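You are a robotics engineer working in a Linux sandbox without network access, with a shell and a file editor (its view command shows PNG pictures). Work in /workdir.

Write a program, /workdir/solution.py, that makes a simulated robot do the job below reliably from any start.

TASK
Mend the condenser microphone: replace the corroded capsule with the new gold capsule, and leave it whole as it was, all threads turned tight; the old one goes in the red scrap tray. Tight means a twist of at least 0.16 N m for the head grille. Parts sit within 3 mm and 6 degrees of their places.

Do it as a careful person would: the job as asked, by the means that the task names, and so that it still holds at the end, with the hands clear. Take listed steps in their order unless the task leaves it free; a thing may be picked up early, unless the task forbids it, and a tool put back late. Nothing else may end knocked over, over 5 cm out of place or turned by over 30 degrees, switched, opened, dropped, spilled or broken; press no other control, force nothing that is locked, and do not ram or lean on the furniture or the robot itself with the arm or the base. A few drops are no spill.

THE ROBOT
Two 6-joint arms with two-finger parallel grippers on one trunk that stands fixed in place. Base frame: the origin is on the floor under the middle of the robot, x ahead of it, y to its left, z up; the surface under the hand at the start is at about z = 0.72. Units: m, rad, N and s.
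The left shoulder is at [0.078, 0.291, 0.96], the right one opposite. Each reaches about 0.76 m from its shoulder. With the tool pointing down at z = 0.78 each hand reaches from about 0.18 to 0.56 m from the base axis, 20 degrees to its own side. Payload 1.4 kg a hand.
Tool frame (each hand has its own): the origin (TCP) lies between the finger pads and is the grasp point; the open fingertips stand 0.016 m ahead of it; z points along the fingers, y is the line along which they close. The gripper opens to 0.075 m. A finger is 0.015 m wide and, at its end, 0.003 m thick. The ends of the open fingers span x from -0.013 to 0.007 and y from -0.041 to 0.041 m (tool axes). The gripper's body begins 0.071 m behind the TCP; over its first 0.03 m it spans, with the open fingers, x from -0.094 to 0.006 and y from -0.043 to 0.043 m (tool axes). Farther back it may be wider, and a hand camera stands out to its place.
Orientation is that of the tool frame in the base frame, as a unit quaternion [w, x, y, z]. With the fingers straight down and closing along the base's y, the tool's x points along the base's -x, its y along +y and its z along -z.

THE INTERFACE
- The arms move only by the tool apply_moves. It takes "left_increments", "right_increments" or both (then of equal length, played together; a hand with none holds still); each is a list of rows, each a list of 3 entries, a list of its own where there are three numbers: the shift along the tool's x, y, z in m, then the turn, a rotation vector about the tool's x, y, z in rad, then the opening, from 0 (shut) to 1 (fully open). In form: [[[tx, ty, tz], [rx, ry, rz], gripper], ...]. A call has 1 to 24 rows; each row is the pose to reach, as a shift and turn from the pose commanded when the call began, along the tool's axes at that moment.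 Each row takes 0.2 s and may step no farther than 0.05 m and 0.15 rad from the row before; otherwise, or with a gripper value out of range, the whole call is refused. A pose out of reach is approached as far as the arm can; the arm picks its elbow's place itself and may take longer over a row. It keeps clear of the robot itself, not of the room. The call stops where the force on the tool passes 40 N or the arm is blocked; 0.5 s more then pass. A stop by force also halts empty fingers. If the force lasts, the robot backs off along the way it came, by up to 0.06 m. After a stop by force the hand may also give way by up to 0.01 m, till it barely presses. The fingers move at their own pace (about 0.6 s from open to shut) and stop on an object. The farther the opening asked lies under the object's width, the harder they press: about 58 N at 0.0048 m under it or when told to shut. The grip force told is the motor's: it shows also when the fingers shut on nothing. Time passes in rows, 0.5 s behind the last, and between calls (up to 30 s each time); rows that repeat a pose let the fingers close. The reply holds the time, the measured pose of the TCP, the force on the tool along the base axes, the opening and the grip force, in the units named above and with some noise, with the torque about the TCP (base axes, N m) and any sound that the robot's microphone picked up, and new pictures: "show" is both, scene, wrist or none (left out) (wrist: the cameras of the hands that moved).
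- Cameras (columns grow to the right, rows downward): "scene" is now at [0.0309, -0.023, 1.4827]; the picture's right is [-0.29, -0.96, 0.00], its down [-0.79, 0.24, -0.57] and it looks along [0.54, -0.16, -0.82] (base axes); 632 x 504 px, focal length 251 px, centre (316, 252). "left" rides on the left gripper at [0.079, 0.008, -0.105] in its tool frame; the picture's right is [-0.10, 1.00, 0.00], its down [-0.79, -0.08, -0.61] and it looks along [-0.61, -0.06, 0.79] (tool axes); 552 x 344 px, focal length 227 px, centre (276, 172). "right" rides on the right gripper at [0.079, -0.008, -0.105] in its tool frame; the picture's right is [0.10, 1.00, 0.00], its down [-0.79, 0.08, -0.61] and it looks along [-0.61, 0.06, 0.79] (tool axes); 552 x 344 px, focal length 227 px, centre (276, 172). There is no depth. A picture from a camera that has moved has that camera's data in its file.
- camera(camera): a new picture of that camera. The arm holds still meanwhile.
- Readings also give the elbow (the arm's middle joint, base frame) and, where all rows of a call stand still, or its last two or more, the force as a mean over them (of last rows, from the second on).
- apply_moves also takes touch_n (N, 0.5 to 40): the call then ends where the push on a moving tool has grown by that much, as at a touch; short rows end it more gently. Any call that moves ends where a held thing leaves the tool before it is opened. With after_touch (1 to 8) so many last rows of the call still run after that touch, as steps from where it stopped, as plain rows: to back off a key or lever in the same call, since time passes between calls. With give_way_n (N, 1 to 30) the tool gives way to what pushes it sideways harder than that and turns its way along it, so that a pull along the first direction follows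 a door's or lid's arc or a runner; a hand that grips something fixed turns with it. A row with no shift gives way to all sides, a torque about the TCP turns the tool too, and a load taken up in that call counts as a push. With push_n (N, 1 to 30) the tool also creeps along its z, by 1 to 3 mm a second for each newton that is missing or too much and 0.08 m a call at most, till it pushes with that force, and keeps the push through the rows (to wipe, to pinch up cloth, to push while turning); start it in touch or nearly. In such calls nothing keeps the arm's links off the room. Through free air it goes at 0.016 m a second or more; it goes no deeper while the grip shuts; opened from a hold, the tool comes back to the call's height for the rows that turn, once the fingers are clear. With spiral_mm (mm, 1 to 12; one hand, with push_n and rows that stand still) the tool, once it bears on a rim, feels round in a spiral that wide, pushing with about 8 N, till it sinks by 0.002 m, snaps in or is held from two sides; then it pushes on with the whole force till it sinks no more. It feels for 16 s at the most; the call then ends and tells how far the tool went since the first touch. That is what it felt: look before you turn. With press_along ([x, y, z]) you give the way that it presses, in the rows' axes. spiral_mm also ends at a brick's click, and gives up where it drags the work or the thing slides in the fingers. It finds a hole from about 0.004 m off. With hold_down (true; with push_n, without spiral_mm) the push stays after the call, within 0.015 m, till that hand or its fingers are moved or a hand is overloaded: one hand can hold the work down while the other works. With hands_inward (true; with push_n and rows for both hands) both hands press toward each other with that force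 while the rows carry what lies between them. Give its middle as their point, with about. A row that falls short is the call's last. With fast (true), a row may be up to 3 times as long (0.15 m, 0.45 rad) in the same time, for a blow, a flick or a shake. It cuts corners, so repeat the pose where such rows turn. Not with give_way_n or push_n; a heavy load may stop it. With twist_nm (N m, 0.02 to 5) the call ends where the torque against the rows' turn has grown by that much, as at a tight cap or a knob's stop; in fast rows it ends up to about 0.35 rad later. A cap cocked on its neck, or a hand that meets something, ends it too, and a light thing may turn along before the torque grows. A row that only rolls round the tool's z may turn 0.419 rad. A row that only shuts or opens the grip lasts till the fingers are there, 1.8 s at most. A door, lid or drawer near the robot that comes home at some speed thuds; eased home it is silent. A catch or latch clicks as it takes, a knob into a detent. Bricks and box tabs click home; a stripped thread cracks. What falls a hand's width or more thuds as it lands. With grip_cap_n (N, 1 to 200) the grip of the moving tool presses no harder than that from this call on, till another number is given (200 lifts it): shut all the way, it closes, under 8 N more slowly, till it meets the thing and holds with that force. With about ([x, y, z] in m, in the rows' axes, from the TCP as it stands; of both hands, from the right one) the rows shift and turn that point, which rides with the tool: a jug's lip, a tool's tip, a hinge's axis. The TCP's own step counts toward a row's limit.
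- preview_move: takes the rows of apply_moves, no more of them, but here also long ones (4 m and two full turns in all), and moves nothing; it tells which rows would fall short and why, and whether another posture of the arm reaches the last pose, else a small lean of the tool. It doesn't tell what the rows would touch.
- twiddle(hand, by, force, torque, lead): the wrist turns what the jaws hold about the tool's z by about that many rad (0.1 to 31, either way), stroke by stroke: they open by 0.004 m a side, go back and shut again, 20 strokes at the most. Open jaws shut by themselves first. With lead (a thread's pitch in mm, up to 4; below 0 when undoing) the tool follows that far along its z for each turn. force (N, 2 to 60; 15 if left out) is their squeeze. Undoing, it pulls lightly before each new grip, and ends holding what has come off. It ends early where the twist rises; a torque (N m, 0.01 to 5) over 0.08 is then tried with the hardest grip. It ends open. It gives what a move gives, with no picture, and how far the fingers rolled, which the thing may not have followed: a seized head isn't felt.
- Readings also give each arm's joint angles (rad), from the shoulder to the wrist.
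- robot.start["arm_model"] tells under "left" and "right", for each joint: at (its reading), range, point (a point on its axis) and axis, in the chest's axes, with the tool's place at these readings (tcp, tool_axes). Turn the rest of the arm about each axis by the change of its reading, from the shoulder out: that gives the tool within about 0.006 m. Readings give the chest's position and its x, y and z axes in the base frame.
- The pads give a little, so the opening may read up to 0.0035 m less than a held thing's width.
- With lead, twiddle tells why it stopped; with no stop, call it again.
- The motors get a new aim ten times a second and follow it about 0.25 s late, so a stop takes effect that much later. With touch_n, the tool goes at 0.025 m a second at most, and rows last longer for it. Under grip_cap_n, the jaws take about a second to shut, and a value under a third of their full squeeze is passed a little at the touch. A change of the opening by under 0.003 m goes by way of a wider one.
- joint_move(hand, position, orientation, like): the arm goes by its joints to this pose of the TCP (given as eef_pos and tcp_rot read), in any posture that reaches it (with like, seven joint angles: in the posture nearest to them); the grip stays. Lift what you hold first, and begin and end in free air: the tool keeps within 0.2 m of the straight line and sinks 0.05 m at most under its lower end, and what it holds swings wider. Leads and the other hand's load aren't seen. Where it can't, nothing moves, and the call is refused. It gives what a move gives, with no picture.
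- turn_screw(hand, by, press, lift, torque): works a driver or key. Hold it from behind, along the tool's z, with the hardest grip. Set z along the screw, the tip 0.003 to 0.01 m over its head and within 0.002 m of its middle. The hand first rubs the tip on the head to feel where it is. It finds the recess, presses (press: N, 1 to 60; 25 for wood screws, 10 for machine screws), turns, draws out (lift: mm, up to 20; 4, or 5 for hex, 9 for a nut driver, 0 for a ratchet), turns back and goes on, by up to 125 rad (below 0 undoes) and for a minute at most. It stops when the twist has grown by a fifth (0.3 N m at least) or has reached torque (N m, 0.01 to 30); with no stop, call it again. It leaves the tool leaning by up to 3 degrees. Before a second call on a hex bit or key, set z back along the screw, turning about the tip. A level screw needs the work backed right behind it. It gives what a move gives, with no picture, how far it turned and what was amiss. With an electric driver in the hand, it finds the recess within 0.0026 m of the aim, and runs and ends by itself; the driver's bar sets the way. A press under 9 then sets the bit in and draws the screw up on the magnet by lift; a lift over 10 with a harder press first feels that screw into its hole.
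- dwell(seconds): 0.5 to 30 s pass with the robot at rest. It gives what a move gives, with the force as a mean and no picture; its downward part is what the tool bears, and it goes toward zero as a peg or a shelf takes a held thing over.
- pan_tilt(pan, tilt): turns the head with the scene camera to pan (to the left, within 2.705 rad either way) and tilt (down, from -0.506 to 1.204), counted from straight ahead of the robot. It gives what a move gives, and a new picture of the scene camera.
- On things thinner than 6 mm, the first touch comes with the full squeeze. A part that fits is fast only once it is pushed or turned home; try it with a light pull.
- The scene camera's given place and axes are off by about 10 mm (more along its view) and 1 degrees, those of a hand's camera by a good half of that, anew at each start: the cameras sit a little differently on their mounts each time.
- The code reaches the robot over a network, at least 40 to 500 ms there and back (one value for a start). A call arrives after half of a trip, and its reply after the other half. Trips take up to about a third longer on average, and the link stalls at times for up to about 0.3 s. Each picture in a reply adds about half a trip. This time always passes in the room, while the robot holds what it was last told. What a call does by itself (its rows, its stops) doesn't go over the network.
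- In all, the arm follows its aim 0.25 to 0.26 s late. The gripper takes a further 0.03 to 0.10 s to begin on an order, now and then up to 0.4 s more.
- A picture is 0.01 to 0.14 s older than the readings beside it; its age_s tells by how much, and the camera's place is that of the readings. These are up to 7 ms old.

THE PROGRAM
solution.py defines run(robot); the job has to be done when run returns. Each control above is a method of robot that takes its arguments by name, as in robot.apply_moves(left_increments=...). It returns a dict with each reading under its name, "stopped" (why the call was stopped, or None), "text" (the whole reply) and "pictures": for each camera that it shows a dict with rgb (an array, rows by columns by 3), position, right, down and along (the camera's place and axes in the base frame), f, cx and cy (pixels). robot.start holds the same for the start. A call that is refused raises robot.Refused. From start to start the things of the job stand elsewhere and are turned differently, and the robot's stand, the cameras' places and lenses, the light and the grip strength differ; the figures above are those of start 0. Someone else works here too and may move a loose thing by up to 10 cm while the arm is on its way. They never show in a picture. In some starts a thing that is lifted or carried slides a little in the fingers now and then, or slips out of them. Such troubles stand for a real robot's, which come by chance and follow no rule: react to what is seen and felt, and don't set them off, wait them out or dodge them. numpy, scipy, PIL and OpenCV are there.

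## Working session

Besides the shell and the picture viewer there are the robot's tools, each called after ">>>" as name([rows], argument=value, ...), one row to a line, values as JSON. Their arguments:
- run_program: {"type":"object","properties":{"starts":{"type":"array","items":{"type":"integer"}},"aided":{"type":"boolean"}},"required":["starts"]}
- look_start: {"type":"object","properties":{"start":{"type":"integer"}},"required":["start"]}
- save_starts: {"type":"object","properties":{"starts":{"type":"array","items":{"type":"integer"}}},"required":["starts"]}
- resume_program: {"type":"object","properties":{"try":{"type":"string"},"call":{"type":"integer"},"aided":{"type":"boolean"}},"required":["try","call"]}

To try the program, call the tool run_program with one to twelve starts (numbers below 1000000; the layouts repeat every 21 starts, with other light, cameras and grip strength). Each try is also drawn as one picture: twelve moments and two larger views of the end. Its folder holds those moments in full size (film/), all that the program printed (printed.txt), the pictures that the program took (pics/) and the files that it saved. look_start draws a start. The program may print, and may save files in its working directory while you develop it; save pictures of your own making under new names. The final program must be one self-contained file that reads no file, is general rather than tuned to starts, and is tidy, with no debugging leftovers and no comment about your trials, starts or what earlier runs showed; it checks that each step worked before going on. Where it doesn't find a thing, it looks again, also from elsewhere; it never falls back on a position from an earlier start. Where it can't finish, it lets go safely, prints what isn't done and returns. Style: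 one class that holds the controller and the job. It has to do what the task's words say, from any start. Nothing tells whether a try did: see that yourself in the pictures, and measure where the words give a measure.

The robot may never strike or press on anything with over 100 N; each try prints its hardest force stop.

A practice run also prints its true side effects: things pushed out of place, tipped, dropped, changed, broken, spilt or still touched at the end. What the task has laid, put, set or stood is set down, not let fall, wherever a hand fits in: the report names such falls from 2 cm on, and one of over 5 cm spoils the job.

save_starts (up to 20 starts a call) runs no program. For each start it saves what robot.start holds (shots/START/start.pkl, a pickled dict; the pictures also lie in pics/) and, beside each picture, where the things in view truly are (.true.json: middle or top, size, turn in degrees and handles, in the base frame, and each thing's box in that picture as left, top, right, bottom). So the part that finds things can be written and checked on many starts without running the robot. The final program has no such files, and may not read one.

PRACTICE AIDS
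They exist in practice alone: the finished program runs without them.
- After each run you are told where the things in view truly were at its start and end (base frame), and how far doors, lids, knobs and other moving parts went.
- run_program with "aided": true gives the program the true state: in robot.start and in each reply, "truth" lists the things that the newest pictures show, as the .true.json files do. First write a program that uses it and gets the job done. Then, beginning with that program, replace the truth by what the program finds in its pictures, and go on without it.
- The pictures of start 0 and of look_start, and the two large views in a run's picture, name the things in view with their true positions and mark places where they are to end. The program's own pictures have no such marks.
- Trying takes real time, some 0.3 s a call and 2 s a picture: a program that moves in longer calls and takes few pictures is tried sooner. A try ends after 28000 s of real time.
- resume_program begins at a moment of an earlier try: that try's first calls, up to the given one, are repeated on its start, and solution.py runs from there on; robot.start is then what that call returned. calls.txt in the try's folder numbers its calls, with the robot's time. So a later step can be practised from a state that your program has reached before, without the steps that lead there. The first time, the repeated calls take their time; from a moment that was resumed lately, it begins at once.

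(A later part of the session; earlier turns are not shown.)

```bash
cd /workdir; grep -E "ADVANCE|!!" runs/024_start3/dev.txt | cut -c1-200; awk '/put_on/{f=1} f' runs/024_start3/dev.txt | cut -c1-230 | head -150
```

```text
[14 t=46] == ADVANCE [('micr', 'table', False), ('gril', 'thread', False), ('corr', 'mic', False), ('gold', 'table', False)] cpu 11
[54 t=169] == ADVANCE [('micr', 'table', False), ('gril', 'hand', False), ('corr', 'mic', False), ('gold', 'table', False)] cpu 12
[62 t=187] == ADVANCE [('micr', 'table', False), ('gril', 'table', False), ('corr', 'mic', False), ('gold', 'table', False)] cpu 13
[85 t=246] == ADVANCE [('micr', 'table', False), ('gril', 'table', False), ('corr', 'tray', True), ('gold', 'table', False)] cpu 16
[118 t=349] == ADVANCE [('micr', 'table', False), ('gril', 'table', False), ('corr', 'tray', True), ('gold', 'mic', np.True_)] cpu 18
[120 t=354] !! Setback the grille is not where it was
[122 t=360] == ADVANCE [('micr', 'table', False), ('gril', 'table', False), ('corr', 'tray', True), ('gold', 'mic', np.True_)] cpu 20
[182 t=528] !! Setback the grille does not go onto its thread
[183 t=531] == ADVANCE [('micr', 'table', False), ('gril', 'hand', False), ('corr', 'tray', True), ('gold', 'mic', np.True_)] cpu 27
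[240 t=687] !! Setback the grille does not go onto its thread
[241 t=689] == ADVANCE [('micr', 'table', False), ('gril', 'hand', False), ('corr', 'tray', True), ('gold', 'mic', np.True_)] cpu 33
[249 t=707] == ADVANCE [('micr', 'table', False), ('gril', 'table', False), ('corr', 'tray', True), ('gold', 'mic', np.True_)] cpu 34
[280 t=788] == ADVANCE [('micr', 'table', False), ('gril', 'thread', False), ('corr', 'tray', True), ('gold', 'mic', np.True_)] cpu 37
[135 t=398] put_on left 
[135 t=398]  approach_mic left  0.075 0.105
[136 t=403]   go    p [0.4847 0.2111 0.9279] z [ 0.027 -0.01  -1.   ] dq [ -1  13   6  13 -12  13] roll 0.256 F [1.0, -0.4, 0.1] w 0.0494
[137 t=404]   hold grille sup 0.72 [-45.5   0.1  -9.9] up [ 0.011 -0.002 -1.   ] T[0.528, 0.207, 0.945] y42.0 t3 d[ 1.8  3.9 -6.2] yaw44 tilt2.2
[137 t=404]   badge yaw -106.0
[137 t=404]   track microphone True sup 0.81 moved [-1.8 -0.8 -0.9] T[0.524, 0.206, 0.777] y-106.0 t0 d[-1.4  3.2 -4.7] yaw-0 tilt0.6
[138 t=408]   come_down  0.057   p [0.4811 0.1874 0.8506] z [-0.03  -0.004 -1.   ] dq [  3  -2 -32  12  -7  16] roll 0.846 F [-5.0, 0.8, -2.4] w 0.0494
[138 t=408]  enter left  0.105 0.1033
[140 t=418]   settle  0.002 2 miss [ 1.  -0.3  2.4]  p [0.4868 0.1839 0.8517] z [-0.004 -0.018 -1.   ] dq [  2 -16  -7   1   1   2] roll 0.86 F [2.4, 0.3, -0.4] w 0.0494
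[141 t=420]   hold grille sup 0.73 [-45.    0.1 -10.3] up [ 0.013 -0.004 -1.   ] T[0.523, 0.206, 0.866] y77.0 t1 d[ 1.   3.  -4.6] yaw79 tilt0.4
[141 t=420]   track microphone True sup 0.87 moved [ 1.   0.6 -0.1] T[0.524, 0.206, 0.777] y-106.0 t0 d[-0.7  3.8 -4.8] yaw-0 tilt0.4
[142 t=425]   trim 0.105 foot [  2.1  -1.2 112.6] miss [-0.1  -0.69]  p [0.488  0.1837 0.8516] z [ 0.001 -0.013 -1.   ] dq [ -1 -17  -5  -2   0   1] roll 0.861 F [-0.9, 0.0, -1.5] w 0.0494
[143 t=428]   lower 0.0136 foot [  0.7  -0.5 106.6]  p [0.4869 0.1842 0.846 ] z [-0.011 -0.011 -1.   ] dq [ 0 29 -5  0  0  2] roll 0.86 F [-1.2, 0.6, 0.6] w 0.0494
[144 t=430]   press 2 foot [  0.3  -0.2 105.1]  p [0.4865 0.1845 0.8446] z [-0.014 -0.009 -1.   ] dq [ 1 19 -2 -4  6  1] roll 0.86 F [-1.9, 0.8, 1.2] w 0.0494
[145 t=435]   wiggle  foot [ -1.8   1.4 104.9]  p [0.4846 0.186  0.8445] z [-0.022 -0.002 -1.   ] dq [  2  18  -1 -13   1   1] roll 0.86 F [-6.0, 0.7, -0.4] w 0.0494
[146 t=436]  hold grille sup 0.71 [-45.2   0.   -9.9] up [ 0.008 -0.003 -1.   ] T[0.522, 0.207, 0.86] y77.0 t1 d[ 0.4  4.1 -6.5] yaw79 tilt1.0
[146 t=436]  track microphone True sup 0.87 moved [-0.4  0.5 -0.8] T[0.524, 0.206, 0.777] y-106.0 t0 d[-1.1  4.1 -5.5] yaw-0 tilt0.4
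[147 t=439]  screw -0.6386   p [0.4927 0.2434 0.8435] z [-0.022  0.    -1.   ] dq [  0  16  -1 -13  -1 -42] roll -0.597 F [-3.5, 0.1, 0.1] w 0.0494
[150 t=443]  comes_free   True p [0.4948 0.244  0.85  ] z [-0.008 -0.004 -1.   ] dq [  3 -43  -8   1   1  15] roll -0.611 F [4.3, -1.1, -1.5] w 0.0494
[152 t=448]  lift 0.01   p [0.4857 0.1858 0.8575] z [-0.011 -0.006 -1.   ] dq [  3 -22  -7   6   2 -14] roll 0.834 F [2.5, -1.2, -2.0] w 0.0494
[152 t=448]  enter left  0.105 0.1033
[153 t=453]   settle  0.002 2 miss [-0.   0.1  0.3]  p [0.4805 0.2094 0.8527] z [ 0.007 -0.008 -1.   ] dq [  1 -15  -7   1   1   1] roll 0.274 F [2.4, -0.4, -0.7] w 0.0494
[154 t=454]   hold grille sup 0.71 [-45.5   0.1  -9.7] up [ 0.005 -0.001 -1.   ] T[0.525, 0.206, 0.868] y43.0 t2 d[ 0.8  3.7 -5.3] yaw45 tilt0.8
[154 t=454]   badge yaw -105.8
[154 t=454]   track microphone True sup 0.80 moved [ 0.5 -0.3  0.7] T[0.524, 0.206, 0.777] y-106.0 t0 d[-0.6  4.  -4.8] yaw-0 tilt0.4
[154 t=454]   trim 0.105 foot [  2.5  -0.8 113.8] miss [-0.04 -0.23]  p [0.4803 0.2094 0.8527] z [ 0.007 -0.008 -1.   ] dq [  1 -14  -8   2   1   1] roll 0.274 F [3.0, 0.0, -0.6] w 0.0494
[155 t=457]   lower 0.0148 foot [ -0.3  -0.8 105. ]  p [0.4779 0.2093 0.8448] z [-0.013 -0.005 -1.   ] dq [ 0 27 -8  1  1  0] roll 0.274 F [-3.2, -0.2, 0.6] w 0.0494
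[156 t=459]   press 2 foot [ -0.5  -1.1 104.2]  p [0.4778 0.2089 0.844 ] z [-0.014 -0.003 -1.   ] dq [ 0 19 -1 -7  2  1] roll 0.274 F [-1.6, 1.4, -0.6] w 0.0494
[157 t=464]   wiggle  foot [  2.3  -1.9 103.8]  p [0.4803 0.2083 0.8432] z [-0.004 -0.004 -1.   ] dq [-1 18 -1  4  1  1] roll 0.274 F [-3.3, 1.5, 0.5] w 0.0494
[158 t=465]  hold grille sup 0.75 [-45.5   0.   -9.9] up [ 0.007 -0.001 -1.   ] T[0.526, 0.206, 0.859] y43.0 t2 d[-0.1  2.6 -6.1] yaw45 tilt0.3
[158 t=465]  badge yaw -105.9
[158 t=465]  track microphone True sup 0.83 moved [-1. -1. -1.] T[0.524, 0.206, 0.777] y-106.0 t0 d[-1.5  2.9 -5.8] yaw-0 tilt0.5
[159 t=467]  lift 0.01   p [0.4796 0.2085 0.8474] z [-0.007 -0.004 -1.   ] dq [  1 -19 -23  18   0   1] roll 0.274 F [2.9, 0.8, -1.4] w 0.0494
[159 t=467]  enter left  0.105 0.1033
[160 t=472]   settle  0.002 2 miss [ 1.8 -0.4  1.4]  p [0.4782 0.2089 0.8514] z [-0.001 -0.007 -1.   ] dq [  1 -14 -14   1  -1  -2] roll 0.278 F [-2.9, 0.6, -2.5] w 0.0494
[161 t=474]   hold grille sup 0.76 [-45.4   0.1  -9.8] up [ 0.005 -0.002 -1.   ] T[0.523, 0.206, 0.867] y43.0 t2 d[ 0.7  3.2 -5.7] yaw45 tilt0.4
[161 t=474]   badge yaw -105.6
[161 t=474]   track microphone True sup 0.81 moved [0.5 0.4 0.8] T[0.524, 0.206, 0.777] y-106.0 t0 d[-1.   3.4 -5. ] yaw-0 tilt0.5
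[163 t=484]   trim 0.105 foot [  2.3   0.1 113.9] miss [-0.19  0.6 ]  p [0.48   0.2093 0.8525] z [ 0.007 -0.004 -1.   ] dq [  1 -14  -9  -1   1  -2] roll 0.278 F [2.4, 0.0, -1.0] w 0.0494
[164 t=487]   lower 0.0149 foot [ -1.3  -0.  102.1]  p [0.4768 0.2092 0.842 ] z [-0.02   0.001 -1.   ] dq [ 0 21 -9 -2  2 -2] roll 0.278 F [-4.3, 0.3, -1.2] w 0.0494
[165 t=488]  hold grille sup 0.68 [-47.1  -0.2  -8.5] up [ 0.017  0.002 -1.   ] T[0.523, 0.207, 0.857] y43.0 t2 d[ 1.1  2.2 -7.5] yaw45 tilt0.1
[165 t=488]  badge yaw -105.5
[165 t=488]  track microphone True sup 0.92 moved [-0.1 -0.  -0.7] T[0.524, 0.206, 0.777] y-106.0 t0 d[-1.2  3.3 -5.7] yaw-0 tilt0.4
[166 t=491]  screw -1.224   p [0.5167 0.2542 0.8413] z [-0.016  0.004 -1.   ] dq [  1  20  -8   1  -2 -44] roll -1.18 F [-2.8, 1.5, -0.3] w 0.0493
[169 t=495]  comes_free   True p [0.519  0.2539 0.847 ] z [-0.002  0.002 -1.   ] dq [  1 -46 -11   2   0  11] roll -1.192 F [3.2, -0.8, -3.2] w 0.0493
[171 t=500]  lift 0.01   p [0.4849 0.211  0.8582] z [ 0.012 -0.002 -1.   ] dq [  1 -23   3   4   0 -11] roll 0.241 F [3.6, -1.2, -0.7] w 0.0493
[171 t=500]  enter left  0.105 0.1033
[172 t=505]   settle  0.002 2 miss [-0.   0.4  2.4]  p [0.4785 0.2087 0.8523] z [-0.005 -0.003 -1.   ] dq [  0 -21 -10   3  -1   0] roll 0.274 F [2.5, -0.3, -1.2] w 0.0493
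[173 t=506]   hold grille sup 0.65 [-46.9  -0.1  -8.7] up [ 0.017  0.002 -1.   ] T[0.524, 0.206, 0.867] y43.0 t3 d[ 1.4  2.8 -6.1] yaw45 tilt0.7
[173 t=506]   badge yaw -105.7
[173 t=506]   track microphone True sup 0.79 moved [ 0.8 -0.3  0.9] T[0.524, 0.206, 0.777] y-106.0 t0 d[-0.4  3.2 -4.8] yaw-0 tilt0.4
[173 t=506]   trim 0.105 foot [  1.9  -0.9 111.9] miss [-0.1  -0.44]  p [0.4785 0.2088 0.8524] z [-0.005 -0.003 -1.   ] dq [  0 -20 -11   3  -1   0] roll 0.274 F [2.9, -1.1, -1.3] w 0.0493
[174 t=509]   lower 0.0129 foot [ -0.    0.3 105.9]  p [0.4769 0.2097 0.847 ] z [-0.02  0.   -1.  ] dq [ 1 24 -9  1 -2  1] roll 0.274 F [-4.6, 1.3, -1.2] w 0.0493
[175 t=511]   press 2 foot [  0.    0.2 104. ]  p [0.477  0.2096 0.8453] z [-0.021  0.001 -1.   ] dq [ 0 14 -6 -3  1 -1] roll 0.274 F [1.9, -0.7, 0.0] w 0.0493
[176 t=516]   wiggle  foot [ -0.7  -0.5 103.6]  p [0.4763 0.209  0.845 ] z [-0.025 -0.002 -1.   ] dq [ 0 13 -5 -6  5 -1] roll 0.274 F [-3.5, 0.6, -1.1] w 0.0493
[177 t=517]  hold grille sup 0.70 [-47.2  -0.3  -8.4] up [ 0.019  0.    -1.   ] T[0.522, 0.206, 0.86] y43.0 t2 d[ 1.7  2.9 -7.8] yaw45 tilt0.4
[177 t=517]  badge yaw -105.4
[177 t=517]  track microphone True sup 0.85 moved [-0.8  1.  -0.8] T[0.524, 0.206, 0.777] y-106.0 t0 d[-1.2  4.  -5.6] yaw-0 tilt0.4
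[178 t=520]  screw -1.2263   p [0.5157 0.2536 0.844 ] z [-0.023 -0.    -1.   ] dq [  1  13  -5  -5   3 -44] roll -1.182 F [-0.7, 0.8, 1.7] w 0.0493
[180 t=523]  comes_free   True p [0.5175 0.254  0.8494] z [-0.013 -0.003 -1.   ] dq [  2 -42 -10   1   0  18] roll -1.2 F [3.3, -1.4, -2.9] w 0.0493
[182 t=528]  lift 0.01   p [0.4806 0.2098 0.8608] z [-0.007 -0.006 -1.   ] dq [  1 -25   5  -1  -1  -5] roll 0.255 F [2.6, -0.4, -0.5] w 0.0493
[182 t=528] !! Setback the grille does not go onto its thread
[182 t=528] retreat
[183 t=531]  lift 0.0549 False   p [0.4849 0.209  0.9199] z [ 0.014 -0.011 -1.   ] dq [  1 -17   8   4  -1   0] roll 0.255 F [0.7, -1.0, -0.6] w 0.0493
[183 t=531] == ADVANCE [('micr', 'table', False), ('gril', 'hand', False), ('corr', 'tray', True), ('gold', 'mic', np.True_)] cpu 27
[183 t=531] put_on left 
[183 t=531]  approach_mic left  0.075 0.105
[184 t=533]   go    p [0.4829 0.2092 0.9202] z [ 0.006 -0.008 -1.   ] dq [ -1 -18  -2  24  -1  15] roll 0.258 F [2.6, -0.5, -0.2] w 0.0493
[185 t=534]   hold grille sup 0.71 [-47.1  -0.   -8.6] up [ 0.018  0.001 -1.   ] T[0.528, 0.205, 0.936] y42.0 t4 d[ 1.9  3.6 -6.8] yaw44 tilt1.5
[185 t=534]   badge yaw -105.6
[185 t=534]   track microphone True sup 0.85 moved [-1.1  0.1  1.2] T[0.524, 0.206, 0.777] y-106.0 t0 d[-2.   4.1 -4.4] yaw-0 tilt0.7
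[186 t=537]   come_down  0.057   p [0.4755 0.2099 0.861 ] z [-0.028 -0.002 -1.   ] dq [ -1 -14  -7  -3  -1   8] roll 0.265 F [-0.7, 0.9, -2.0] w 0.0493
[186 t=537]  enter left  0.105 0.1033
[187 t=542]   settle  0.002 2 miss [-0.3  0.  -1. ]  p [0.4783 0.2097 0.8571] z [-0.007 -0.008 -1.   ] dq [  1 -17  -9   1   1  -1] roll 0.275 F [-0.1, -0.1, -2.1] w 0.0493
[188 t=543]   hold grille sup 0.61 [-46.8  -0.1  -8.9] up [ 0.018  0.002 -1.   ] T[0.523, 0.207, 0.872] y43.0 t3 d[ 2.1  2.9 -6.2] yaw45 tilt0.9
[188 t=543]   badge yaw -106.0
[188 t=543]   track microphone True sup 0.79 moved [ 1.4 -0.5 -0.3] T[0.524, 0.206, 0.777] y-106.0 t0 d[-0.9  3.8 -4.6] yaw-0 tilt0.5
[189 t=549]   trim 0.105 foot [  2.6  -1.2 117.2] miss [-0.78 -0.42]  p [0.4789 0.2091 0.8576] z [-0.004 -0.01  -1.   ] dq [  1 -16  -9  -2   2  -1] roll 0.274 F [3.8, -1.5, -1.3] w 0.0493
[190 t=552]   lower 0.0182 foot [ -1.3  -1.  104.2]  p [0.4756 0.2091 0.8459] z [-0.032 -0.003 -0.999] dq [-1 23 -9 -3  1 -1] roll 0.275 F [-2.4, 0.0, -0.6] w 0.0493
[191 t=554]   press 2 foot [ -1.4  -0.7 104. ]  p [0.4754 0.2094 0.8458] z [-0.033 -0.003 -0.999] dq [  2  17  -3 -10   4  -1] roll 0.274 F [-6.5, 1.0, -0.6] w 0.0493
[192 t=559]   wiggle  foot [  0.   -1.7 103.8]  p [0.4768 0.2085 0.8453] z [-0.027 -0.004 -1.   ] dq [ 0 17 -3 -3  3 -1] roll 0.274 F [-2.0, -0.2, 0.7] w 0.0493
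[193 t=560]  hold grille sup 0.72 [-47.1  -0.2  -8.5] up [ 0.017 -0.    -1.   ] T[0.523, 0.206, 0.86] y43.0 t2 d[ 1.   2.3 -7.6] yaw45 tilt0.7
[193 t=560]  badge yaw -105.8
[193 t=560]  track microphone True sup 0.84 moved [-0.7 -0.7 -1.1] T[0.524, 0.206, 0.777] y-106.0 t0 d[-1.5  2.9 -5.8] yaw-0 tilt0.5
[194 t=564]  screw -1.2264   p [0.5162 0.2533 0.8436] z [-0.026 -0.003 -1.   ] dq [  2  16  -3  -1   1 -43] roll -1.183 F [-1.6, 0.9, 0.1] w 0.0493
[196 t=566]  comes_free   True p [0.5176 0.2525 0.8478] z [-0.017 -0.006 -1.   ] dq [  0 -44 -10   1   2  10] roll -1.194 F [4.8, -1.5, -2.4] w 0.0493
[198 t=571]  lift 0.01   p [0.4815 0.2089 0.8617] z [-0.01  -0.009 -1.   ] dq [  1 -24   9  -6   1 -13] roll 0.253 F [3.3, -0.7, -0.2] w 0.0493
[198 t=571]  enter left  0.105 0.1033
[199 t=576]   settle  0.002 2 miss [-0.8 -0.  -2. ]  p [0.479  0.2088 0.8567] z [ 0.    -0.007 -1.   ] dq [  2 -15  -5  -2   0  -2] roll 0.277 F [0.6, 0.0, -1.2] w 0.0493
[200 t=577]   hold grille sup 0.67 [-46.8  -0.   -8.9] up [ 0.018  0.002 -1.   ] T[0.524, 0.205, 0.872] y43.0 t3 d[ 1.9  4.1 -6.3] yaw45 tilt1.2
[200 t=577]   badge yaw -105.3
[200 t=577]   track microphone True sup 0.78 moved [0.9 1.1 0.9] T[0.524, 0.206, 0.777] y-106.0 t0 d[-0.7  4.1 -4.9] yaw-0 tilt0.4
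[201 t=583]   trim 0.105 foot [  3.2  -1.4 117.2] miss [-0.21 -0.71]  p [0.4795 0.2088 0.8571] z [ 0.003 -0.006 -1.   ] dq [  1 -14  -5  -1   3  -4] roll 0.278 F [0.1, -0.2, -1.9] w 0.0493
[202 t=586]   lower 0.0182 foot [  0.8  -0.8 108. ]  p [0.4775 0.2092 0.8488] z [-0.016 -0.001 -1.   ] dq [ 1 33 -5  0  2 -4] roll 0.278 F [-1.2, 0.3, 0.7] w 0.0493
[203 t=588]   press 2 foot [ -0.1  -1.1 106. ]  p [0.4767 0.209  0.847 ] z [-0.021  0.    -1.   ] dq [  0  15  -1 -10   2  -1] roll 0.278 F [-3.6, 0.5, -0.8] w 0.0493
[204 t=593]   wiggle  foot [ -1.1  -1.2 104.4]  p [0.4757 0.2088 0.8456] z [-0.024  0.002 -1.   ] dq [-1 15 -7 -7  2 -2] roll 0.278 F [1.6, -0.1, 0.0] w 0.0493
[205 t=594]  hold grille sup 0.69 [-47.   -0.2  -8.7] up [ 0.018  0.001 -1.   ] T[0.521, 0.207, 0.86] y43.0 t2 d[ 1.8  1.8 -7.1] yaw45 tilt0.4
[205 t=594]  badge yaw -105.5
[205 t=594]  track microphone True sup 0.91 moved [-0.1 -1.1 -0.9] T[0.524, 0.206, 0.777] y-106.0 t0 d[-0.8  2.9 -5.7] yaw-0 tilt0.4
[206 t=598]  screw -1.2236   p [0.5144 0.2532 0.8442] z [-0.026  0.004 -1.   ] dq [ -1  14  -7  -8  -1 -44] roll -1.18 F [-2.0, -0.4, -0.4] w 0.0493
[209 t=601]  comes_free   True p [0.5164 0.2525 0.851 ] z [-0.011 -0.    -1.   ] dq [  1 -45  -7  -1   2   9] roll -1.191 F [3.5, -1.0, -2.2] w 0.0493
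[211 t=606]  lift 0.01   p [0.4796 0.2096 0.8629] z [-0.004 -0.003 -1.   ] dq [  1 -23   4   0   0 -14] roll 0.244 F [1.2, 0.1, -1.0] w 0.0493
[211 t=606]  enter left  0.105 0.1033
[212 t=611]   settle  0.002 2 miss [-0.3  0.3  0.3]  p [0.4792 0.2084 0.8542] z [-0.002 -0.007 -1.   ] dq [  1 -17  -5   0   0  -1] roll 0.274 F [-0.5, -0.4, -1.7] w 0.0493
[213 t=612]   hold grille sup 0.64 [-46.9  -0.   -8.8] up [ 0.018  0.002 -1.   ] T[0.524, 0.205, 0.87] y43.0 t3 d[ 2.1  3.5 -6.9] yaw45 tilt1.0
[213 t=612]   badge yaw -105.3
[213 t=612]   track microphone True sup 0.77 moved [-0.2  1.2  0.6] T[0.524, 0.206, 0.777] y-106.0 t0 d[-0.9  4.1 -5.1] yaw-0 tilt0.5
[216 t=628]   trim 0.105 foot [  2.8  -0.9 116.1] miss [-0.38 -0.21]  p [0.4789 0.2094 0.856 ] z [-0.002 -0.    -1.   ] dq [  0 -16  -1  -1   1  -1] roll 0.274 F [1.0, -0.1, -0.6] w 0.0493
[217 t=630]   lower 0.0171 foot [ -0.6  -0.3 104.5]  p [0.4761 0.2099 0.8456] z [-0.027  0.005 -1.   ] dq [ 0 24 -1 -2  1 -1] roll 0.274 F [-2.4, 0.6, 0.3] w 0.0493
[218 t=632]   press 2 foot [ -0.7  -0.7 103.9]  p [0.476  0.2096 0.845 ] z [-0.028  0.005 -1.   ] dq [  0  17   0 -10   3  -1] roll 0.274 F [-3.0, 1.1, -0.1] w 0.0493
[219 t=638]   wiggle  foot [ -1.5  -0.8 102.3]  p [0.4753 0.2094 0.8436] z [-0.031  0.005 -1.   ] dq [ 0 16 -5 -6  3 -2] roll 0.275 F [0.3, 0.0, 0.5] w 0.0493
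[220 t=639]  hold grille sup 0.69 [-47.1  -0.2  -8.6] up [ 0.016  0.001 -1.   ] T[0.521, 0.207, 0.858] y43.0 t1 d[ 1.5  2.4 -7.4] yaw45 tilt0.9
[220 t=639]  badge yaw -105.4
[220 t=639]  track microphone True sup 0.90 moved [ 0.2 -0.5 -0.7] T[0.524, 0.206, 0.777] y-106.0 t0 d[-0.7  3.5 -5.8] yaw-0 tilt0.4
[221 t=642]  screw -1.2267   p [0.5163 0.2557 0.8416] z [-0.022  0.015 -1.   ] dq [  2  15  -8   5  -8 -47] roll -1.18 F [-3.8, 1.5, 0.0] w 0.0493
[224 t=646]  comes_free   True p [0.5197 0.2552 0.8504] z [ 0.     0.011 -1.   ] dq [  0 -41  -7   2  -1  13] roll -1.194 F [6.3, -0.4, -1.0] w 0.0493
[226 t=650]  lift 0.01   p [0.4802 0.2128 0.8575] z [ 0.001  0.01  -1.   ] dq [  0 -17 -17  12   1 -15] roll 0.244 F [0.0, 0.0, -1.3] w 0.0493
[226 t=650]  enter left  0.105 0.1033
[227 t=656]   settle  0.002 2 miss [-0.4  0.6  0.6]  p [0.4793 0.2085 0.8538] z [-0.001 -0.003 -1.   ] dq [ -1 -19  -4   1  -1  -2] roll 0.276 F [0.8, -0.1, -0.9] w 0.0493
[228 t=657]   hold grille sup 0.66 [-49.5  -0.3  -6.6] up [ 0.034  0.003 -0.999] T[0.525, 0.206, 0.869] y43.0 t5 d[ 3.8  2.5 -8.5] yaw45 tilt1.9
[228 t=657]   badge yaw -105.4
[228 t=657]   track microphone True sup 0.78 moved [-0.3 -0.1  1. ] T[0.524, 0.206, 0.777] y-106.0 t0 d[-1.   3.6 -4.8] yaw-0 tilt0.4
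[229 t=663]   settle  0.002 2 miss [ 0.  -0.1 -1.6]  p [0.4761 0.2095 0.8599] z [-0.018 -0.005 -1.   ] dq [  1 -16  -2  -3   1  -3] roll 0.276 F [0.9, -0.5, -1.5] w 0.0493
[230 t=664]   hold grille sup 0.75 [-49.9  -0.3  -6.3] up [ 0.033 -0.002 -0.999] T[0.522, 0.207, 0.875] y43.0 t4 d[ 4.1  2.5 -9.6] yaw45 tilt0.9
[230 t=664]   badge yaw -105.9
[230 t=664]   track microphone True sup 0.80 moved [ 0.3 -0.3 -0.1] T[0.524, 0.206, 0.777] y-106.0 t0 d[-0.7  3.3 -5. ] yaw-0 tilt0.4
[230 t=664]   trim 0.105 foot [  2.9  -0.2 116.6] miss [-0.34  0.54]  p [0.4761 0.2095 0.8599] z [-0.018 -0.005 -1.   ] dq [  1 -16  -2  -3   1  -3] roll 0.276 F [0.4, -0.6, -1.2] w 0.0493
[231 t=667]   lower 0.0176 foot [ -1.2   0.5 103.4]  p [0.4727 0.21   0.8483] z [-0.047  0.002 -0.999] dq [ 0 22 -2 -5  1 -3] roll 0.277 F [-3.0, 0.5, -0.9] w 0.0493
[232 t=669]   press 2 foot [ -1.2   0.3 103. ]  p [0.4727 0.2098 0.8479] z [-0.048  0.002 -0.999] dq [  0  18   3 -12   3  -2] roll 0.276 F [-3.0, -0.3, 0.1] w 0.0493
[233 t=674]   wiggle  foot [ -0.6  -0.1 102.6]  p [0.4733 0.2094 0.8474] z [-0.046  0.001 -0.999] dq [ 0 17  2 -9  4 -2] roll 0.276 F [-4.1, 1.9, -1.6] w 0.0493
[234 t=675]  hold grille sup 0.76 [-49.8  -0.5  -6.2] up [ 0.03   0.001 -1.   ] T[0.52, 0.207, 0.861] y43.0 t3 d[ 3.3  2.1 -9.8] yaw45 tilt0.9
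[234 t=675]  badge yaw -105.7
[234 t=675]  track microphone True sup 0.91 moved [-0.9  0.  -0.9] T[0.524, 0.206, 0.777] y-106.0 t0 d[-1.5  3.3 -5.9] yaw-0 tilt0.5
[235 t=678]  screw -1.2257   p [0.5097 0.2548 0.8447] z [-0.054  0.01  -0.999] dq [ -1  17  -4 -12  -3 -48] roll -1.178 F [-2.5, 1.2, 0.8] w 0.0493
[238 t=682]  comes_free   True p [0.5132 0.2544 0.8561] z [-0.028  0.005 -1.   ] dq [  0 -35  -4  -2   0  13] roll -1.193 F [7.1, -1.0, -1.1] w 0.0493
[240 t=687]  lift 0.01   p [0.4746 0.2141 0.865 ] z [-0.03   0.004 -1.   ] dq [  2 -23   1   0   1  -6] roll 0.23 F [0.9, -0.4, -1.6] w 0.0493
[240 t=687] !! Setback the grille does not go onto its thread
[240 t=687] retreat
[241 t=689]  lift 0.0507 False   p [0.4756 0.2135 0.9148] z [-0.025  0.003 -1.   ] dq [  0 -16  -8   6   1  -1] roll 0.229 F [-0.6, 0.5, -1.8] w 0.0493
[241 t=689] == ADVANCE [('micr', 'table', False), ('gril', 'hand', False), ('corr', 'tray', True), ('gold', 'mic', np.True_)] cpu 33
[241 t=689] set_down left 
[242 t=694]  go    p [0.3163 0.1582 0.8093] z [-0.01  -0.001 -1.   ] dq [  5  17  -2 -15   4 -16] roll 0.194 F [-0.4, 0.6, 0.1] w 0.0493
[242 t=694]  land left  table
[243 t=696]   come_down  0.045   p [0.3137 0.1605 0.7543] z [-0.021  0.005 -1.   ] dq [  6   1 -17   3   4  -8] roll 0.186 F [-1.8, 0.7, -0.3] w 0.0493
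[244 t=697]   hold grille sup 0.72 [-47.9  -0.3  -8. ] up [ 0.021 -0.003 -1.   ] T[0.358, 0.14, 0.768] y21.0 t3 d[-0.1  1.9 -6.5] yaw23 tilt0.0
[245 t=700]   lower 0.0154   p [0.3043 0.1639 0.7422] z [-0.062  0.028 -0.998] dq [  1  18 -16   2   3  -9] roll 0.187 F [-2.3, 0.8, 0.6] w 0.0493
[247 t=703]   let_go table 0.07   p [0.305  0.1634 0.7428] z [-0.059  0.026 -0.998] dq [  1 -14  -4   0   1  -3] roll 0.187 F [1.4, -0.3, -1.5] w 0.0703
[248 t=706]   lift 0.075   p [0.3129 0.16   0.8216] z [-0.04   0.015 -0.999] dq [ 2 -2 -2  3  1 -3] roll 0.187 F [1.0, 0.4, -0.7] w 0.0703
[249 t=707]  track grille True sup 0.90 moved [-1.5  1.4  2.2] T[0.351, 0.144, 0.753] y21.0 t0 d[-3.   3.1 -3.3] yaw23 tilt0.8
[249 t=707] == ADVANCE [('micr', 'table', False), ('gril', 'table', False), ('corr', 'tray', True), ('gold', 'mic', np.True_)] cpu 34
```

View /workdir/runs/024_start10/film.png

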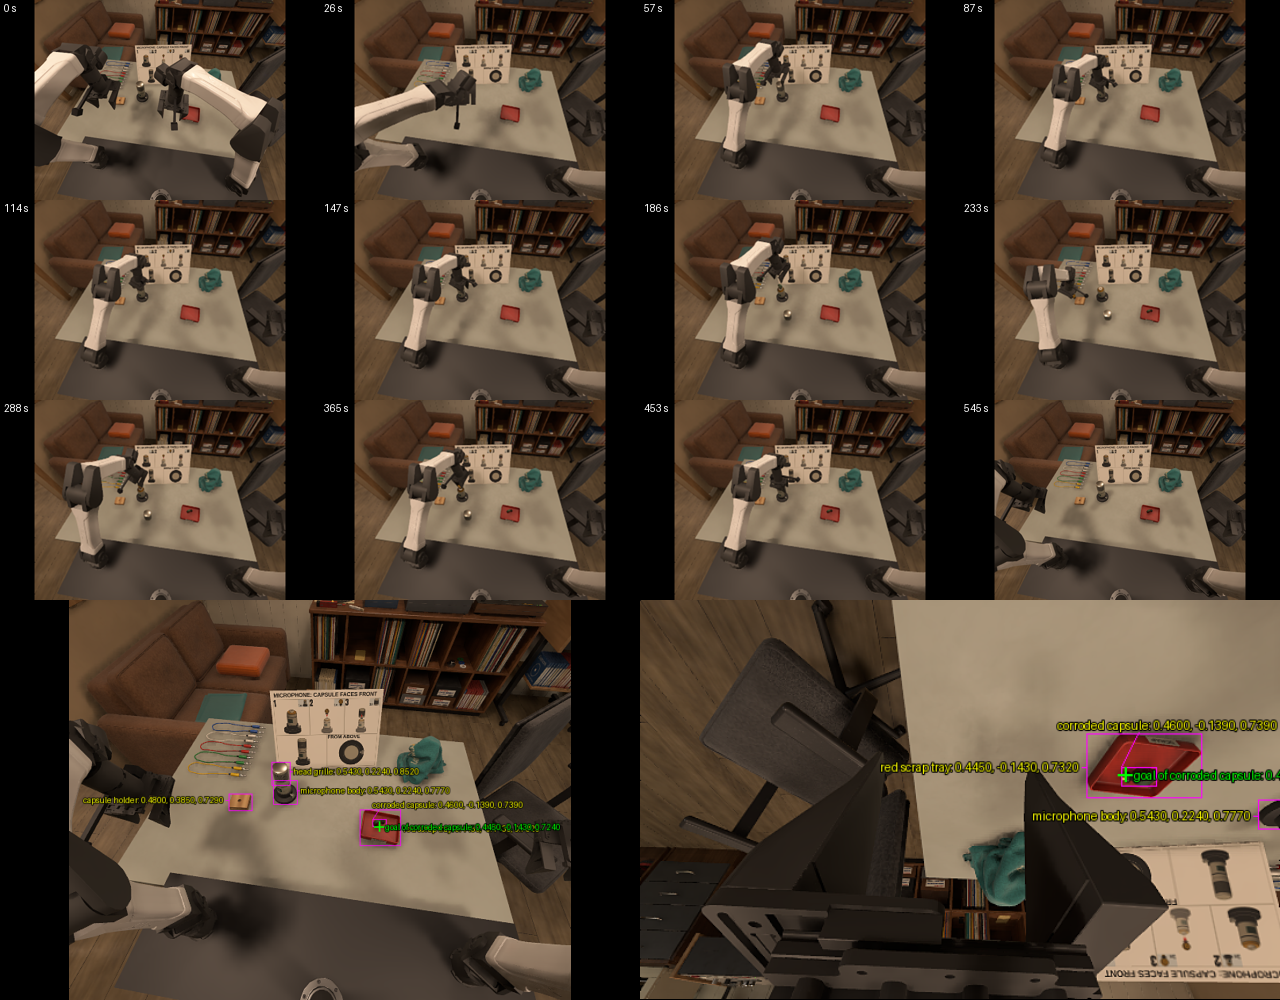

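```bash
cd /workdir && awk '/\[249 t/{f=1} f' runs/024_start3/dev.txt | awk '/put_on/{f=1} f' | grep -vE "badge|swing|grasp" | cut -c1-200 | head -75; echo ======; awk '/put_on/{f=1} f' runs/024_start10/dev.txt | grep -vE "badge|swing|grasp" | cut -c1-200 | head -75
```

```text
[261 t=739] put_on left 
[261 t=739]  approach_mic left  0.075 0.105
[262 t=744]   go    p [0.4898 0.1859 0.9248] z [ 0.016 -0.007 -1.   ] dq [-2 12 -3 11 -6 14] roll 0.843 F [-8.3, 1.0, -3.1] w 0.0498
[263 t=745]   hold grille sup 0.74 [-42.6  -0.  -10.5] up [ 0.007 -0.    -1.   ] T[0.524, 0.205, 0.941] y75.0 t2 d[ 1.   4.2 -5.3] yaw78 tilt1.1
[263 t=745]   track microphone True sup 0.89 moved [-1.   1.2  0.8] T[0.524, 0.206, 0.777] y-106.0 t0 d[-2.2  4.6 -5.1] yaw-0 tilt0.8
[264 t=749]   come_down  0.057   p [0.4855 0.1886 0.8582] z [-0.017 -0.001 -1.   ] dq [ -1   3 -10  -2  -6   8] roll 0.846 F [-5.6, 1.6, -2.1] w 0.0498
[264 t=749]  enter left  0.105 0.1033
[266 t=759]   settle  0.002 2 miss [0.3 0.6 0.8]  p [0.4893 0.186  0.8522] z [ 0.001 -0.011 -1.   ] dq [ -1 -11  -8   3   1  -3] roll 0.858 F [4.0, -0.2, -0.4] w 0.0498
[267 t=760]   hold grille sup 0.71 [-42.9  -0.  -10. ] up [-0.001 -0.002 -1.   ] T[0.524, 0.207, 0.867] y76.0 t1 d[ 0.8  3.  -5.1] yaw79 tilt0.6
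[267 t=760]   track microphone True sup 0.87 moved [ 1.9 -0.9  0.3] T[0.524, 0.206, 0.777] y-106.0 t0 d[-0.8  3.7 -4.9] yaw-0 tilt0.3
[268 t=766]   trim 0.105 foot [  2.5  -0.1 113.2] miss [0.11 0.4 ]  p [0.4903 0.1861 0.8522] z [ 0.006 -0.012 -1.   ] dq [ 0 -9 -9  3  0 -3] roll 0.857 F [3.3, -0.3, -0.8] w 0.0498
[269 t=768]   lower 0.0142 foot [ -0.3  -0.1 104. ]  p [0.488  0.186  0.8436] z [-0.015 -0.008 -1.   ] dq [-2 28 -8  2  0 -3] roll 0.858 F [-3.0, 0.7, -1.4] w 0.0498
[270 t=770]   press 2 foot [ -0.9   0.5 100.9]  p [0.4875 0.1866 0.8408] z [-0.021 -0.008 -1.   ] dq [ 1 19 -2 -2  9 -2] roll 0.857 F [-4.9, 0.7, -0.7] w 0.0498
[271 t=775]   wiggle  foot [ -0.3   0.9 100.9]  p [0.488  0.1869 0.8407] z [-0.018 -0.006 -1.   ] dq [ 1 20 -2  0  7 -2] roll 0.857 F [-0.5, -0.1, 1.7] w 0.0497
[272 t=776]  hold grille sup 0.69 [-43.    0.  -10.1] up [-0.    -0.005 -1.   ] T[0.524, 0.206, 0.856] y76.0 t0 d[-0.1  5.  -6. ] yaw79 tilt1.2
[272 t=776]  track microphone True sup 0.93 moved [-0.5  1.6 -0.9] T[0.524, 0.206, 0.777] y-106.0 t0 d[-1.1  5.2 -5.8] yaw-0 tilt0.4
[273 t=780]  screw -0.6449   p [0.4961 0.2432 0.8399] z [-0.018 -0.005 -1.   ] dq [ -3  18   0   0   5 -47] roll -0.598 F [-2.3, -1.7, 1.9] w 0.0497
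[278 t=786]  comes_free   False p [0.4966 0.2431 0.8405] z [-0.017 -0.006 -1.   ] dq [-1 -8 -9  3  2 16] roll -0.617 F [3.0, -0.8, -2.6] w 0.0497
[280 t=788]  let_go thread 0.075   p [0.4966 0.243  0.8405] z [-0.017 -0.006 -1.   ] dq [ -1 -10  -8   3   1  -1] roll -0.618 F [1.6, 0.6, -1.1] w 0.0747
[280 t=788] == ADVANCE [('micr', 'table', False), ('gril', 'thread', False), ('corr', 'tray', True), ('gold', 'mic', np.True_)] cpu 37
[280 t=788] screw_down
[280 t=788]  straddle left
[282 t=791]   track microphone True sup 0.92 moved [ 0.2 -1.7  0.6] T[0.524, 0.206, 0.777] y-106.0 t0 d[-0.8  3.7 -5.2] yaw-0 tilt0.6
[285 t=806]   settle  miss [-1.   0.5 -2. ]  p [0.4825 0.2214 0.8395] z [ 0.006 -0.002 -1.   ] dq [-1 -7 -5  3  0  1] roll -0.0 F [-0.8, 0.3, -0.8] w 0.0747
[288 t=816]  screw -1.65 0.138   p [0.5361 0.2511 0.8397] z [-0.001 -0.005 -1.   ] dq [ -1  -7  -5  -5   5 -51] roll -1.599 F [-0.9, -0.4, -0.4] w 0.0493
[292 t=830]  screw -1.65 0.138   p [0.5358 0.2508 0.8391] z [-0.006 -0.008 -1.   ] dq [  0  -8  -5  -8   9 -33] roll -1.617 F [0.2, 1.0, -0.8] w 0.0491
[296 t=844]  screw -1.65 0.138   p [0.5378 0.2504 0.8404] z [-0.001 -0.012 -1.   ] dq [  1  -8   1  -7  11 -29] roll -1.621 F [0.0, 0.0, 0.2] w 0.0491
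[299 t=853]  settle  0.0015 2 miss [-0.4  0.4 -3.4]  p [0.5158 0.1664 0.841 ] z [ 0.002 -0.001 -1.   ] dq [-1 -5  1 -6  1 -1] roll 1.651 F [3.0, -0.5, 0.8] w 0.075
[301 t=861]  screw -1.65 0.138   p [0.5366 0.2495 0.84  ] z [-0.001 -0.015 -1.   ] dq [ -1  -5  -1  -5  14 -50] roll -1.6 F [1.2, 0.3, 0.5] w 0.0495
[305 t=876]  settle  0.0015 2 miss [ 2.7 -0.8  3. ]  p [0.5127 0.1676 0.8346] z [-0.009  0.004 -1.   ] dq [ 0 -5 -9  0 -1  0] roll 1.651 F [3.5, -0.9, 0.8] w 0.075
[307 t=885]  screw -1.65 0.138   p [0.5347 0.2488 0.8335] z [-0.012 -0.018 -1.   ] dq [  0  -5  -9   3  20 -30] roll -1.62 F [-0.3, 0.0, 1.0] w 0.0494
[311 t=894]  screw 1.1228 0.138   p [0.4957 0.1737 0.8369] z [-0.004 -0.015 -1.   ] dq [  2  -5  -2   3  16 -45] roll 1.168 F [3.2, -1.9, 0.0] w 0.049
[312 t=899]   > apply_moves stopped in row 12 (left hand): the torque grew by the amount asked; the commanded pose is now the measured one
[312 t=899]  screw 0.3176 0.036   p [0.4844 0.185  0.8364] z [-0.006 -0.015 -1.   ] dq [0 0 0 0 0 0] roll 0.803 F [0.3, -0.1, -0.8] w 0.049
[313 t=901]   press 3   p [0.4845 0.1854 0.8355] z [-0.006 -0.013 -1.   ] dq [ 1 35  4 -8  8  0] roll 0.803 F [0.6, -0.5, 5.1] w 0.049
[314 t=902]   screw 0.7062   p [0.4836 0.1859 0.8353] z [-0.007 -0.013 -1.   ] dq [ -1  35   4  -8   8 -67] roll 0.773 F [-0.6, 0.1, 4.8] w 0.049
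[316 t=904]   screw 0.6661   p [0.4829 0.1881 0.8352] z [-0.007 -0.012 -1.   ] dq [  0  35   4  -8   7 -65] roll 0.731 F [-1.8, 0.0, 6.2] w 0.049
[318 t=906]   screw 0.6287   p [0.4822 0.1893 0.8352] z [-0.007 -0.011 -1.   ] dq [ -1  35   4  -8   6 -67] roll 0.696 F [-1.5, -0.7, 5.0] w 0.049
[320 t=908]   screw 0.592   p [0.4817 0.1907 0.8353] z [-0.006 -0.012 -1.   ] dq [ -1  35   4  -8   6 -69] roll 0.661 F [-0.7, -0.7, 5.8] w 0.049
[322 t=910]   screw 0.5589   p [0.481  0.192  0.8352] z [-0.007 -0.011 -1.   ] dq [ -1  35   4  -8   6 -70] roll 0.629 F [-3.9, 0.7, 5.2] w 0.049
[324 t=912]   screw 0.5267   p [0.4806 0.1935 0.8351] z [-0.007 -0.011 -1.   ] dq [ -1  35   4  -8   6 -68] roll 0.595 F [-3.2, 0.1, 4.4] w 0.049
[326 t=913]   screw 0.4949   p [0.48   0.1947 0.8351] z [-0.009 -0.011 -1.   ] dq [  0  34   5 -10   6 -77] roll 0.572 F [-3.2, -0.7, 3.2] w 0.049
[328 t=916]   screw 0.4699   p [0.4797 0.1954 0.8352] z [-0.008 -0.011 -1.   ] dq [ -1  34   5 -10   6 -79] roll 0.548 F [-3.2, -1.1, 3.2] w 0.049
[330 t=918]  tighten   0.2808490823242272 p [0.4798 0.1949 0.8362] z [-0.007 -0.013 -1.   ] dq [ 0 -3 -4 -1  1 -3] roll 0.546 F [0.7, 0.0, 1.2] w 0.049
[333 t=923]  lift 0.075   p [0.4801 0.2158 0.9049] z [-0.017 -0.012 -1.   ] dq [  0 -21   0   3   0  -2] roll 0.082 F [-3.4, 0.2, -2.2] w 0.075
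[334 t=924]  track microphone True sup 0.89 moved [-0.2 -1.6  0.4] T[0.524, 0.205, 0.777] y-108.0 t0 d[-0.9  3.  -4.9] yaw-0 tilt0.6
[334 t=924]  rider grille True sup 0.83 rel [  0.    0.1 131.1] T[0.524, 0.205, 0.852] y74.0 t0 d[-0.2  3.2 -5.2] yaw-0 tilt1.3
[334 t=924] stand_clear
[334 t=924]  retreat
[335 t=926]   lift 0.0106 False   p [0.4824 0.2149 0.9199] z [-0.    -0.015 -1.   ] dq [ 0  1  4 -1  0 -4] roll 0.086 F [5.1, -1.2, 2.2] w 0.075
[336 t=930]  go  0.075   p [0.2446 0.4476 0.982 ] z [ 0.176  0.008 -0.984] dq [ -5   2  -3 -22 -22 -28] roll -0.525 F [2.7, 0.9, 1.1] w 0.075
[336 t=930] END cpu 38
======
[150 t=398] put_on left 
[150 t=398]  approach_mic left  0.075 0.105
[151 t=402]   go    p [0.5025 0.2011 0.9163] z [ 0.072 -0.015 -0.997] dq [ -8  18 -24  12 -13  11] roll 0.525 F [-8.6, 1.0, -3.1] w 0.0493
[152 t=403]   hold grille sup 0.77 [-42.5   0.   -8.7] up [-0.002 -0.002 -1.   ] T[0.537, 0.223, 0.937] y10.0 t5 d[ 4.4 -6.2 -9.4] yaw21 tilt4.0
[152 t=403]   track microphone True sup 0.91 moved [-0.8  0.7 -2.2] T[0.542, 0.226, 0.777] y-116.0 t0 d[  0.5  -7.5 -11.3] yaw-0 tilt1.3
[153 t=406]   come_down  0.057   p [0.5028 0.2018 0.8487] z [-0.02  -0.005 -1.   ] dq [ -4   8 -32  15  -5   2] roll 0.534 F [-4.7, 0.4, -1.3] w 0.0493
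[153 t=406]  enter left  0.105 0.1033
[155 t=416]   settle  0.002 2 miss [ 1.7 -0.7  3.6]  p [0.5056 0.203  0.8451] z [-0.008 -0.01  -1.   ] dq [  1  -9 -18   5   0   0] roll 0.536 F [-1.2, -0.3, -1.9] w 0.0493
[156 t=417]   hold grille sup 0.78 [-42.5   0.1  -8.7] up [-0.005  0.    -1.   ] T[0.543, 0.227, 0.862] y11.0 t1 d[ 1.9 -7.6 -8.6] yaw22 tilt1.0
[156 t=417]   track microphone True sup 0.84 moved [ 0.3 -0.2  0.6] T[0.542, 0.226, 0.777] y-116.0 t0 d[  0.7  -7.9 -10.7] yaw-0 tilt1.1
[157 t=422]   trim 0.105 foot [  1.   -0.1 110.8] miss [-0.58  0.22]  p [0.5059 0.2023 0.8457] z [-0.006 -0.015 -1.   ] dq [  1  -7 -19   1   0   0] roll 0.536 F [2.9, 0.4, -1.1] w 0.0493
[158 t=424]   lower 0.0118 foot [ -1.2  -0.2 103.1]  p [0.5039 0.2021 0.8386] z [-0.024 -0.011 -1.   ] dq [  0  26 -14  -3  -1   0] roll 0.536 F [-5.7, -0.5, -0.1] w 0.0493
[159 t=425]  hold grille sup 0.75 [-43.3   0.2  -8.1] up [-0.005 -0.004 -1.   ] T[0.541, 0.226, 0.856] y11.0 t0 d[  3.1  -7.1 -10.5] yaw22 tilt1.8
[159 t=425]  track microphone True sup 0.91 moved [-0.4  0.6 -0.5] T[0.542, 0.226, 0.777] y-116.0 t0 d[  0.3  -7.4 -11.2] yaw-0 tilt1.2
[160 t=428]  screw -0.9641   p [0.5235 0.257  0.8372] z [-0.026 -0.016 -1.   ] dq [ -1  26 -14  -4   4 -23] roll -0.941 F [-4.6, 0.4, -1.0] w 0.0493
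[165 t=434]  comes_free   False p [0.5239 0.2566 0.8379] z [-0.024 -0.017 -1.   ] dq [  0  -5 -15   5   1   4] roll -0.945 F [-2.4, 0.3, -2.6] w 0.0493
[167 t=436]  let_go thread 0.075   p [0.5236 0.2559 0.8376] z [-0.025 -0.018 -1.   ] dq [ -1  -7 -17   5   1   0] roll -0.946 F [0.2, -0.7, 0.1] w 0.075
[167 t=436] == ADVANCE [('micr', 'table', False), ('gril', 'thread', False), ('corr', 'tray', True), ('gold', 'mic', np.True_)] cpu 22
[167 t=436] screw_down
[167 t=436]  straddle left
[169 t=438]   track microphone True sup 0.88 moved [ 0.5 -0.5  0.3] T[0.542, 0.226, 0.777] y-116.0 t0 d[  0.8  -7.7 -10.9] yaw-0 tilt1.2
[171 t=449]   settle  miss [-0.5 -0.2 -0.3]  p [0.5014 0.2256 0.8322] z [ 0.     0.001 -1.   ] dq [  2 -12  -7   1  -1  -1] roll 0.002 F [1.2, -0.2, -0.6] w 0.075
[174 t=459]  screw -1.65 0.138   p [0.5494 0.2593 0.8311] z [-0.015 -0.018 -1.   ] dq [  2 -12  -8 -10  19 -43] roll -1.607 F [0.6, -0.4, 0.8] w 0.0495
[178 t=473]  screw -1.65 0.138   p [0.5535 0.2598 0.8311] z [-0.001 -0.012 -1.   ] dq [  1 -10 -12   6  11 -22] roll -1.628 F [1.8, -0.9, -1.2] w 0.0491
[182 t=486]  screw -1.65 0.138   p [0.5529 0.2602 0.8314] z [-0.002 -0.016 -1.   ] dq [  4 -10 -12   4  16 -27] roll -1.623 F [-0.4, -0.6, -1.6] w 0.0491
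[186 t=498]  screw -1.65 0.138   p [0.5495 0.2585 0.8316] z [-0.014 -0.021 -1.   ] dq [  1 -10  -9  -8  23 -46] roll -1.604 F [-1.5, 0.3, -0.2] w 0.0493
[190 t=510]  screw -1.65 0.138   p [0.5528 0.2581 0.8338] z [ 0.001 -0.021 -1.   ] dq [  1  -8  -4  -1  20 -46] roll -1.604 F [2.4, -0.6, -2.0] w 0.0495
[194 t=518]  screw 1.1338 0.138   p [0.5224 0.179  0.8351] z [ 0.002 -0.014 -1.   ] dq [  2  -9  -4  -1  13 -41] roll 1.175 F [2.6, 0.0, 0.1] w 0.0493
[195 t=522]   > apply_moves stopped in row 11 (left hand): the torque grew by the amount asked; the commanded pose is now the measured one
[195 t=522]  screw 0.3247 0.036   p [0.5103 0.1894 0.8347] z [ 0.003 -0.016 -1.   ] dq [0 0 0 0 0 0] roll 0.798 F [2.0, -0.3, 0.1] w 0.0493
[196 t=524]   press 3   p [0.5102 0.189  0.8339] z [ 0.001 -0.014 -1.   ] dq [ 1 29  1 -7  5 -1] roll 0.799 F [-1.9, 1.2, 2.4] w 0.0493
[197 t=524]   screw 0.7024   p [0.5091 0.1902 0.8338] z [ 0.001 -0.014 -1.   ] dq [  0  28   4  -9   5 -57] roll 0.76 F [-7.2, 0.1, 1.1] w 0.0493
[199 t=526]   screw 0.6532   p [0.5079 0.1916 0.8341] z [ 0.001 -0.014 -1.   ] dq [ -1  29   3  -9   5 -59] roll 0.712 F [-3.1, 0.3, 3.4] w 0.0493
[201 t=528]   screw 0.608   p [0.5069 0.1935 0.8338] z [ 0.002 -0.014 -1.   ] dq [ -1  29   1  -7   5 -57] roll 0.665 F [0.1, -1.2, 4.5] w 0.0493
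[203 t=530]   screw 0.5655   p [0.506  0.1953 0.8338] z [ 0.    -0.015 -1.   ] dq [  0  28   4  -9   7 -56] roll 0.621 F [-5.6, 1.2, 3.1] w 0.0493
[205 t=531]   screw 0.5229   p [0.5054 0.197  0.834 ] z [ 0.002 -0.014 -1.   ] dq [  0  29   2  -7   5 -57] roll 0.58 F [-0.9, 0.2, 3.1] w 0.0493
[207 t=533]   screw 0.4807   p [0.5047 0.1978 0.8337] z [ 0.001 -0.015 -1.   ] dq [  0  28   2  -8   7 -76] roll 0.557 F [-0.4, -0.4, 5.2] w 0.0493
[209 t=535]  tighten   0.28830437922466984 p [0.505  0.1975 0.8347] z [ 0.003 -0.016 -1.   ] dq [ 2 -9 -8  2 -1 -5] roll 0.56 F [0.7, -0.6, -1.2] w 0.0493
[212 t=540]  lift 0.075   p [0.5017 0.2191 0.9124] z [ 0.065 -0.028 -0.997] dq [ 2 -7 -3 -2 -1  0] roll 0.075 F [-1.2, -0.3, -1.3] w 0.075
[213 t=541]  track microphone True sup 0.82 moved [ 1.1 -3.6 -0.4] T[0.543, 0.224, 0.777] y-120.0 t0 d[  0.9  -9.1 -11.3] yaw-0 tilt1.2
[213 t=541]  rider grille True sup 0.85 rel [  0.   -0.4 132. ] T[0.543, 0.224, 0.852] y7.0 t0 d[  2.4  -8.8 -10.8] yaw-0 tilt1.6
[213 t=541] stand_clear
[213 t=541]  retreat
[214 t=545]  go  0.075   p [0.25   0.4471 0.984 ] z [ 0.188  0.012 -0.982] dq [-17  -7   2 -13 -20 -30] roll -0.621 F [3.0, 1.7, 1.9] w 0.075
[214 t=545] END cpu 23
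```

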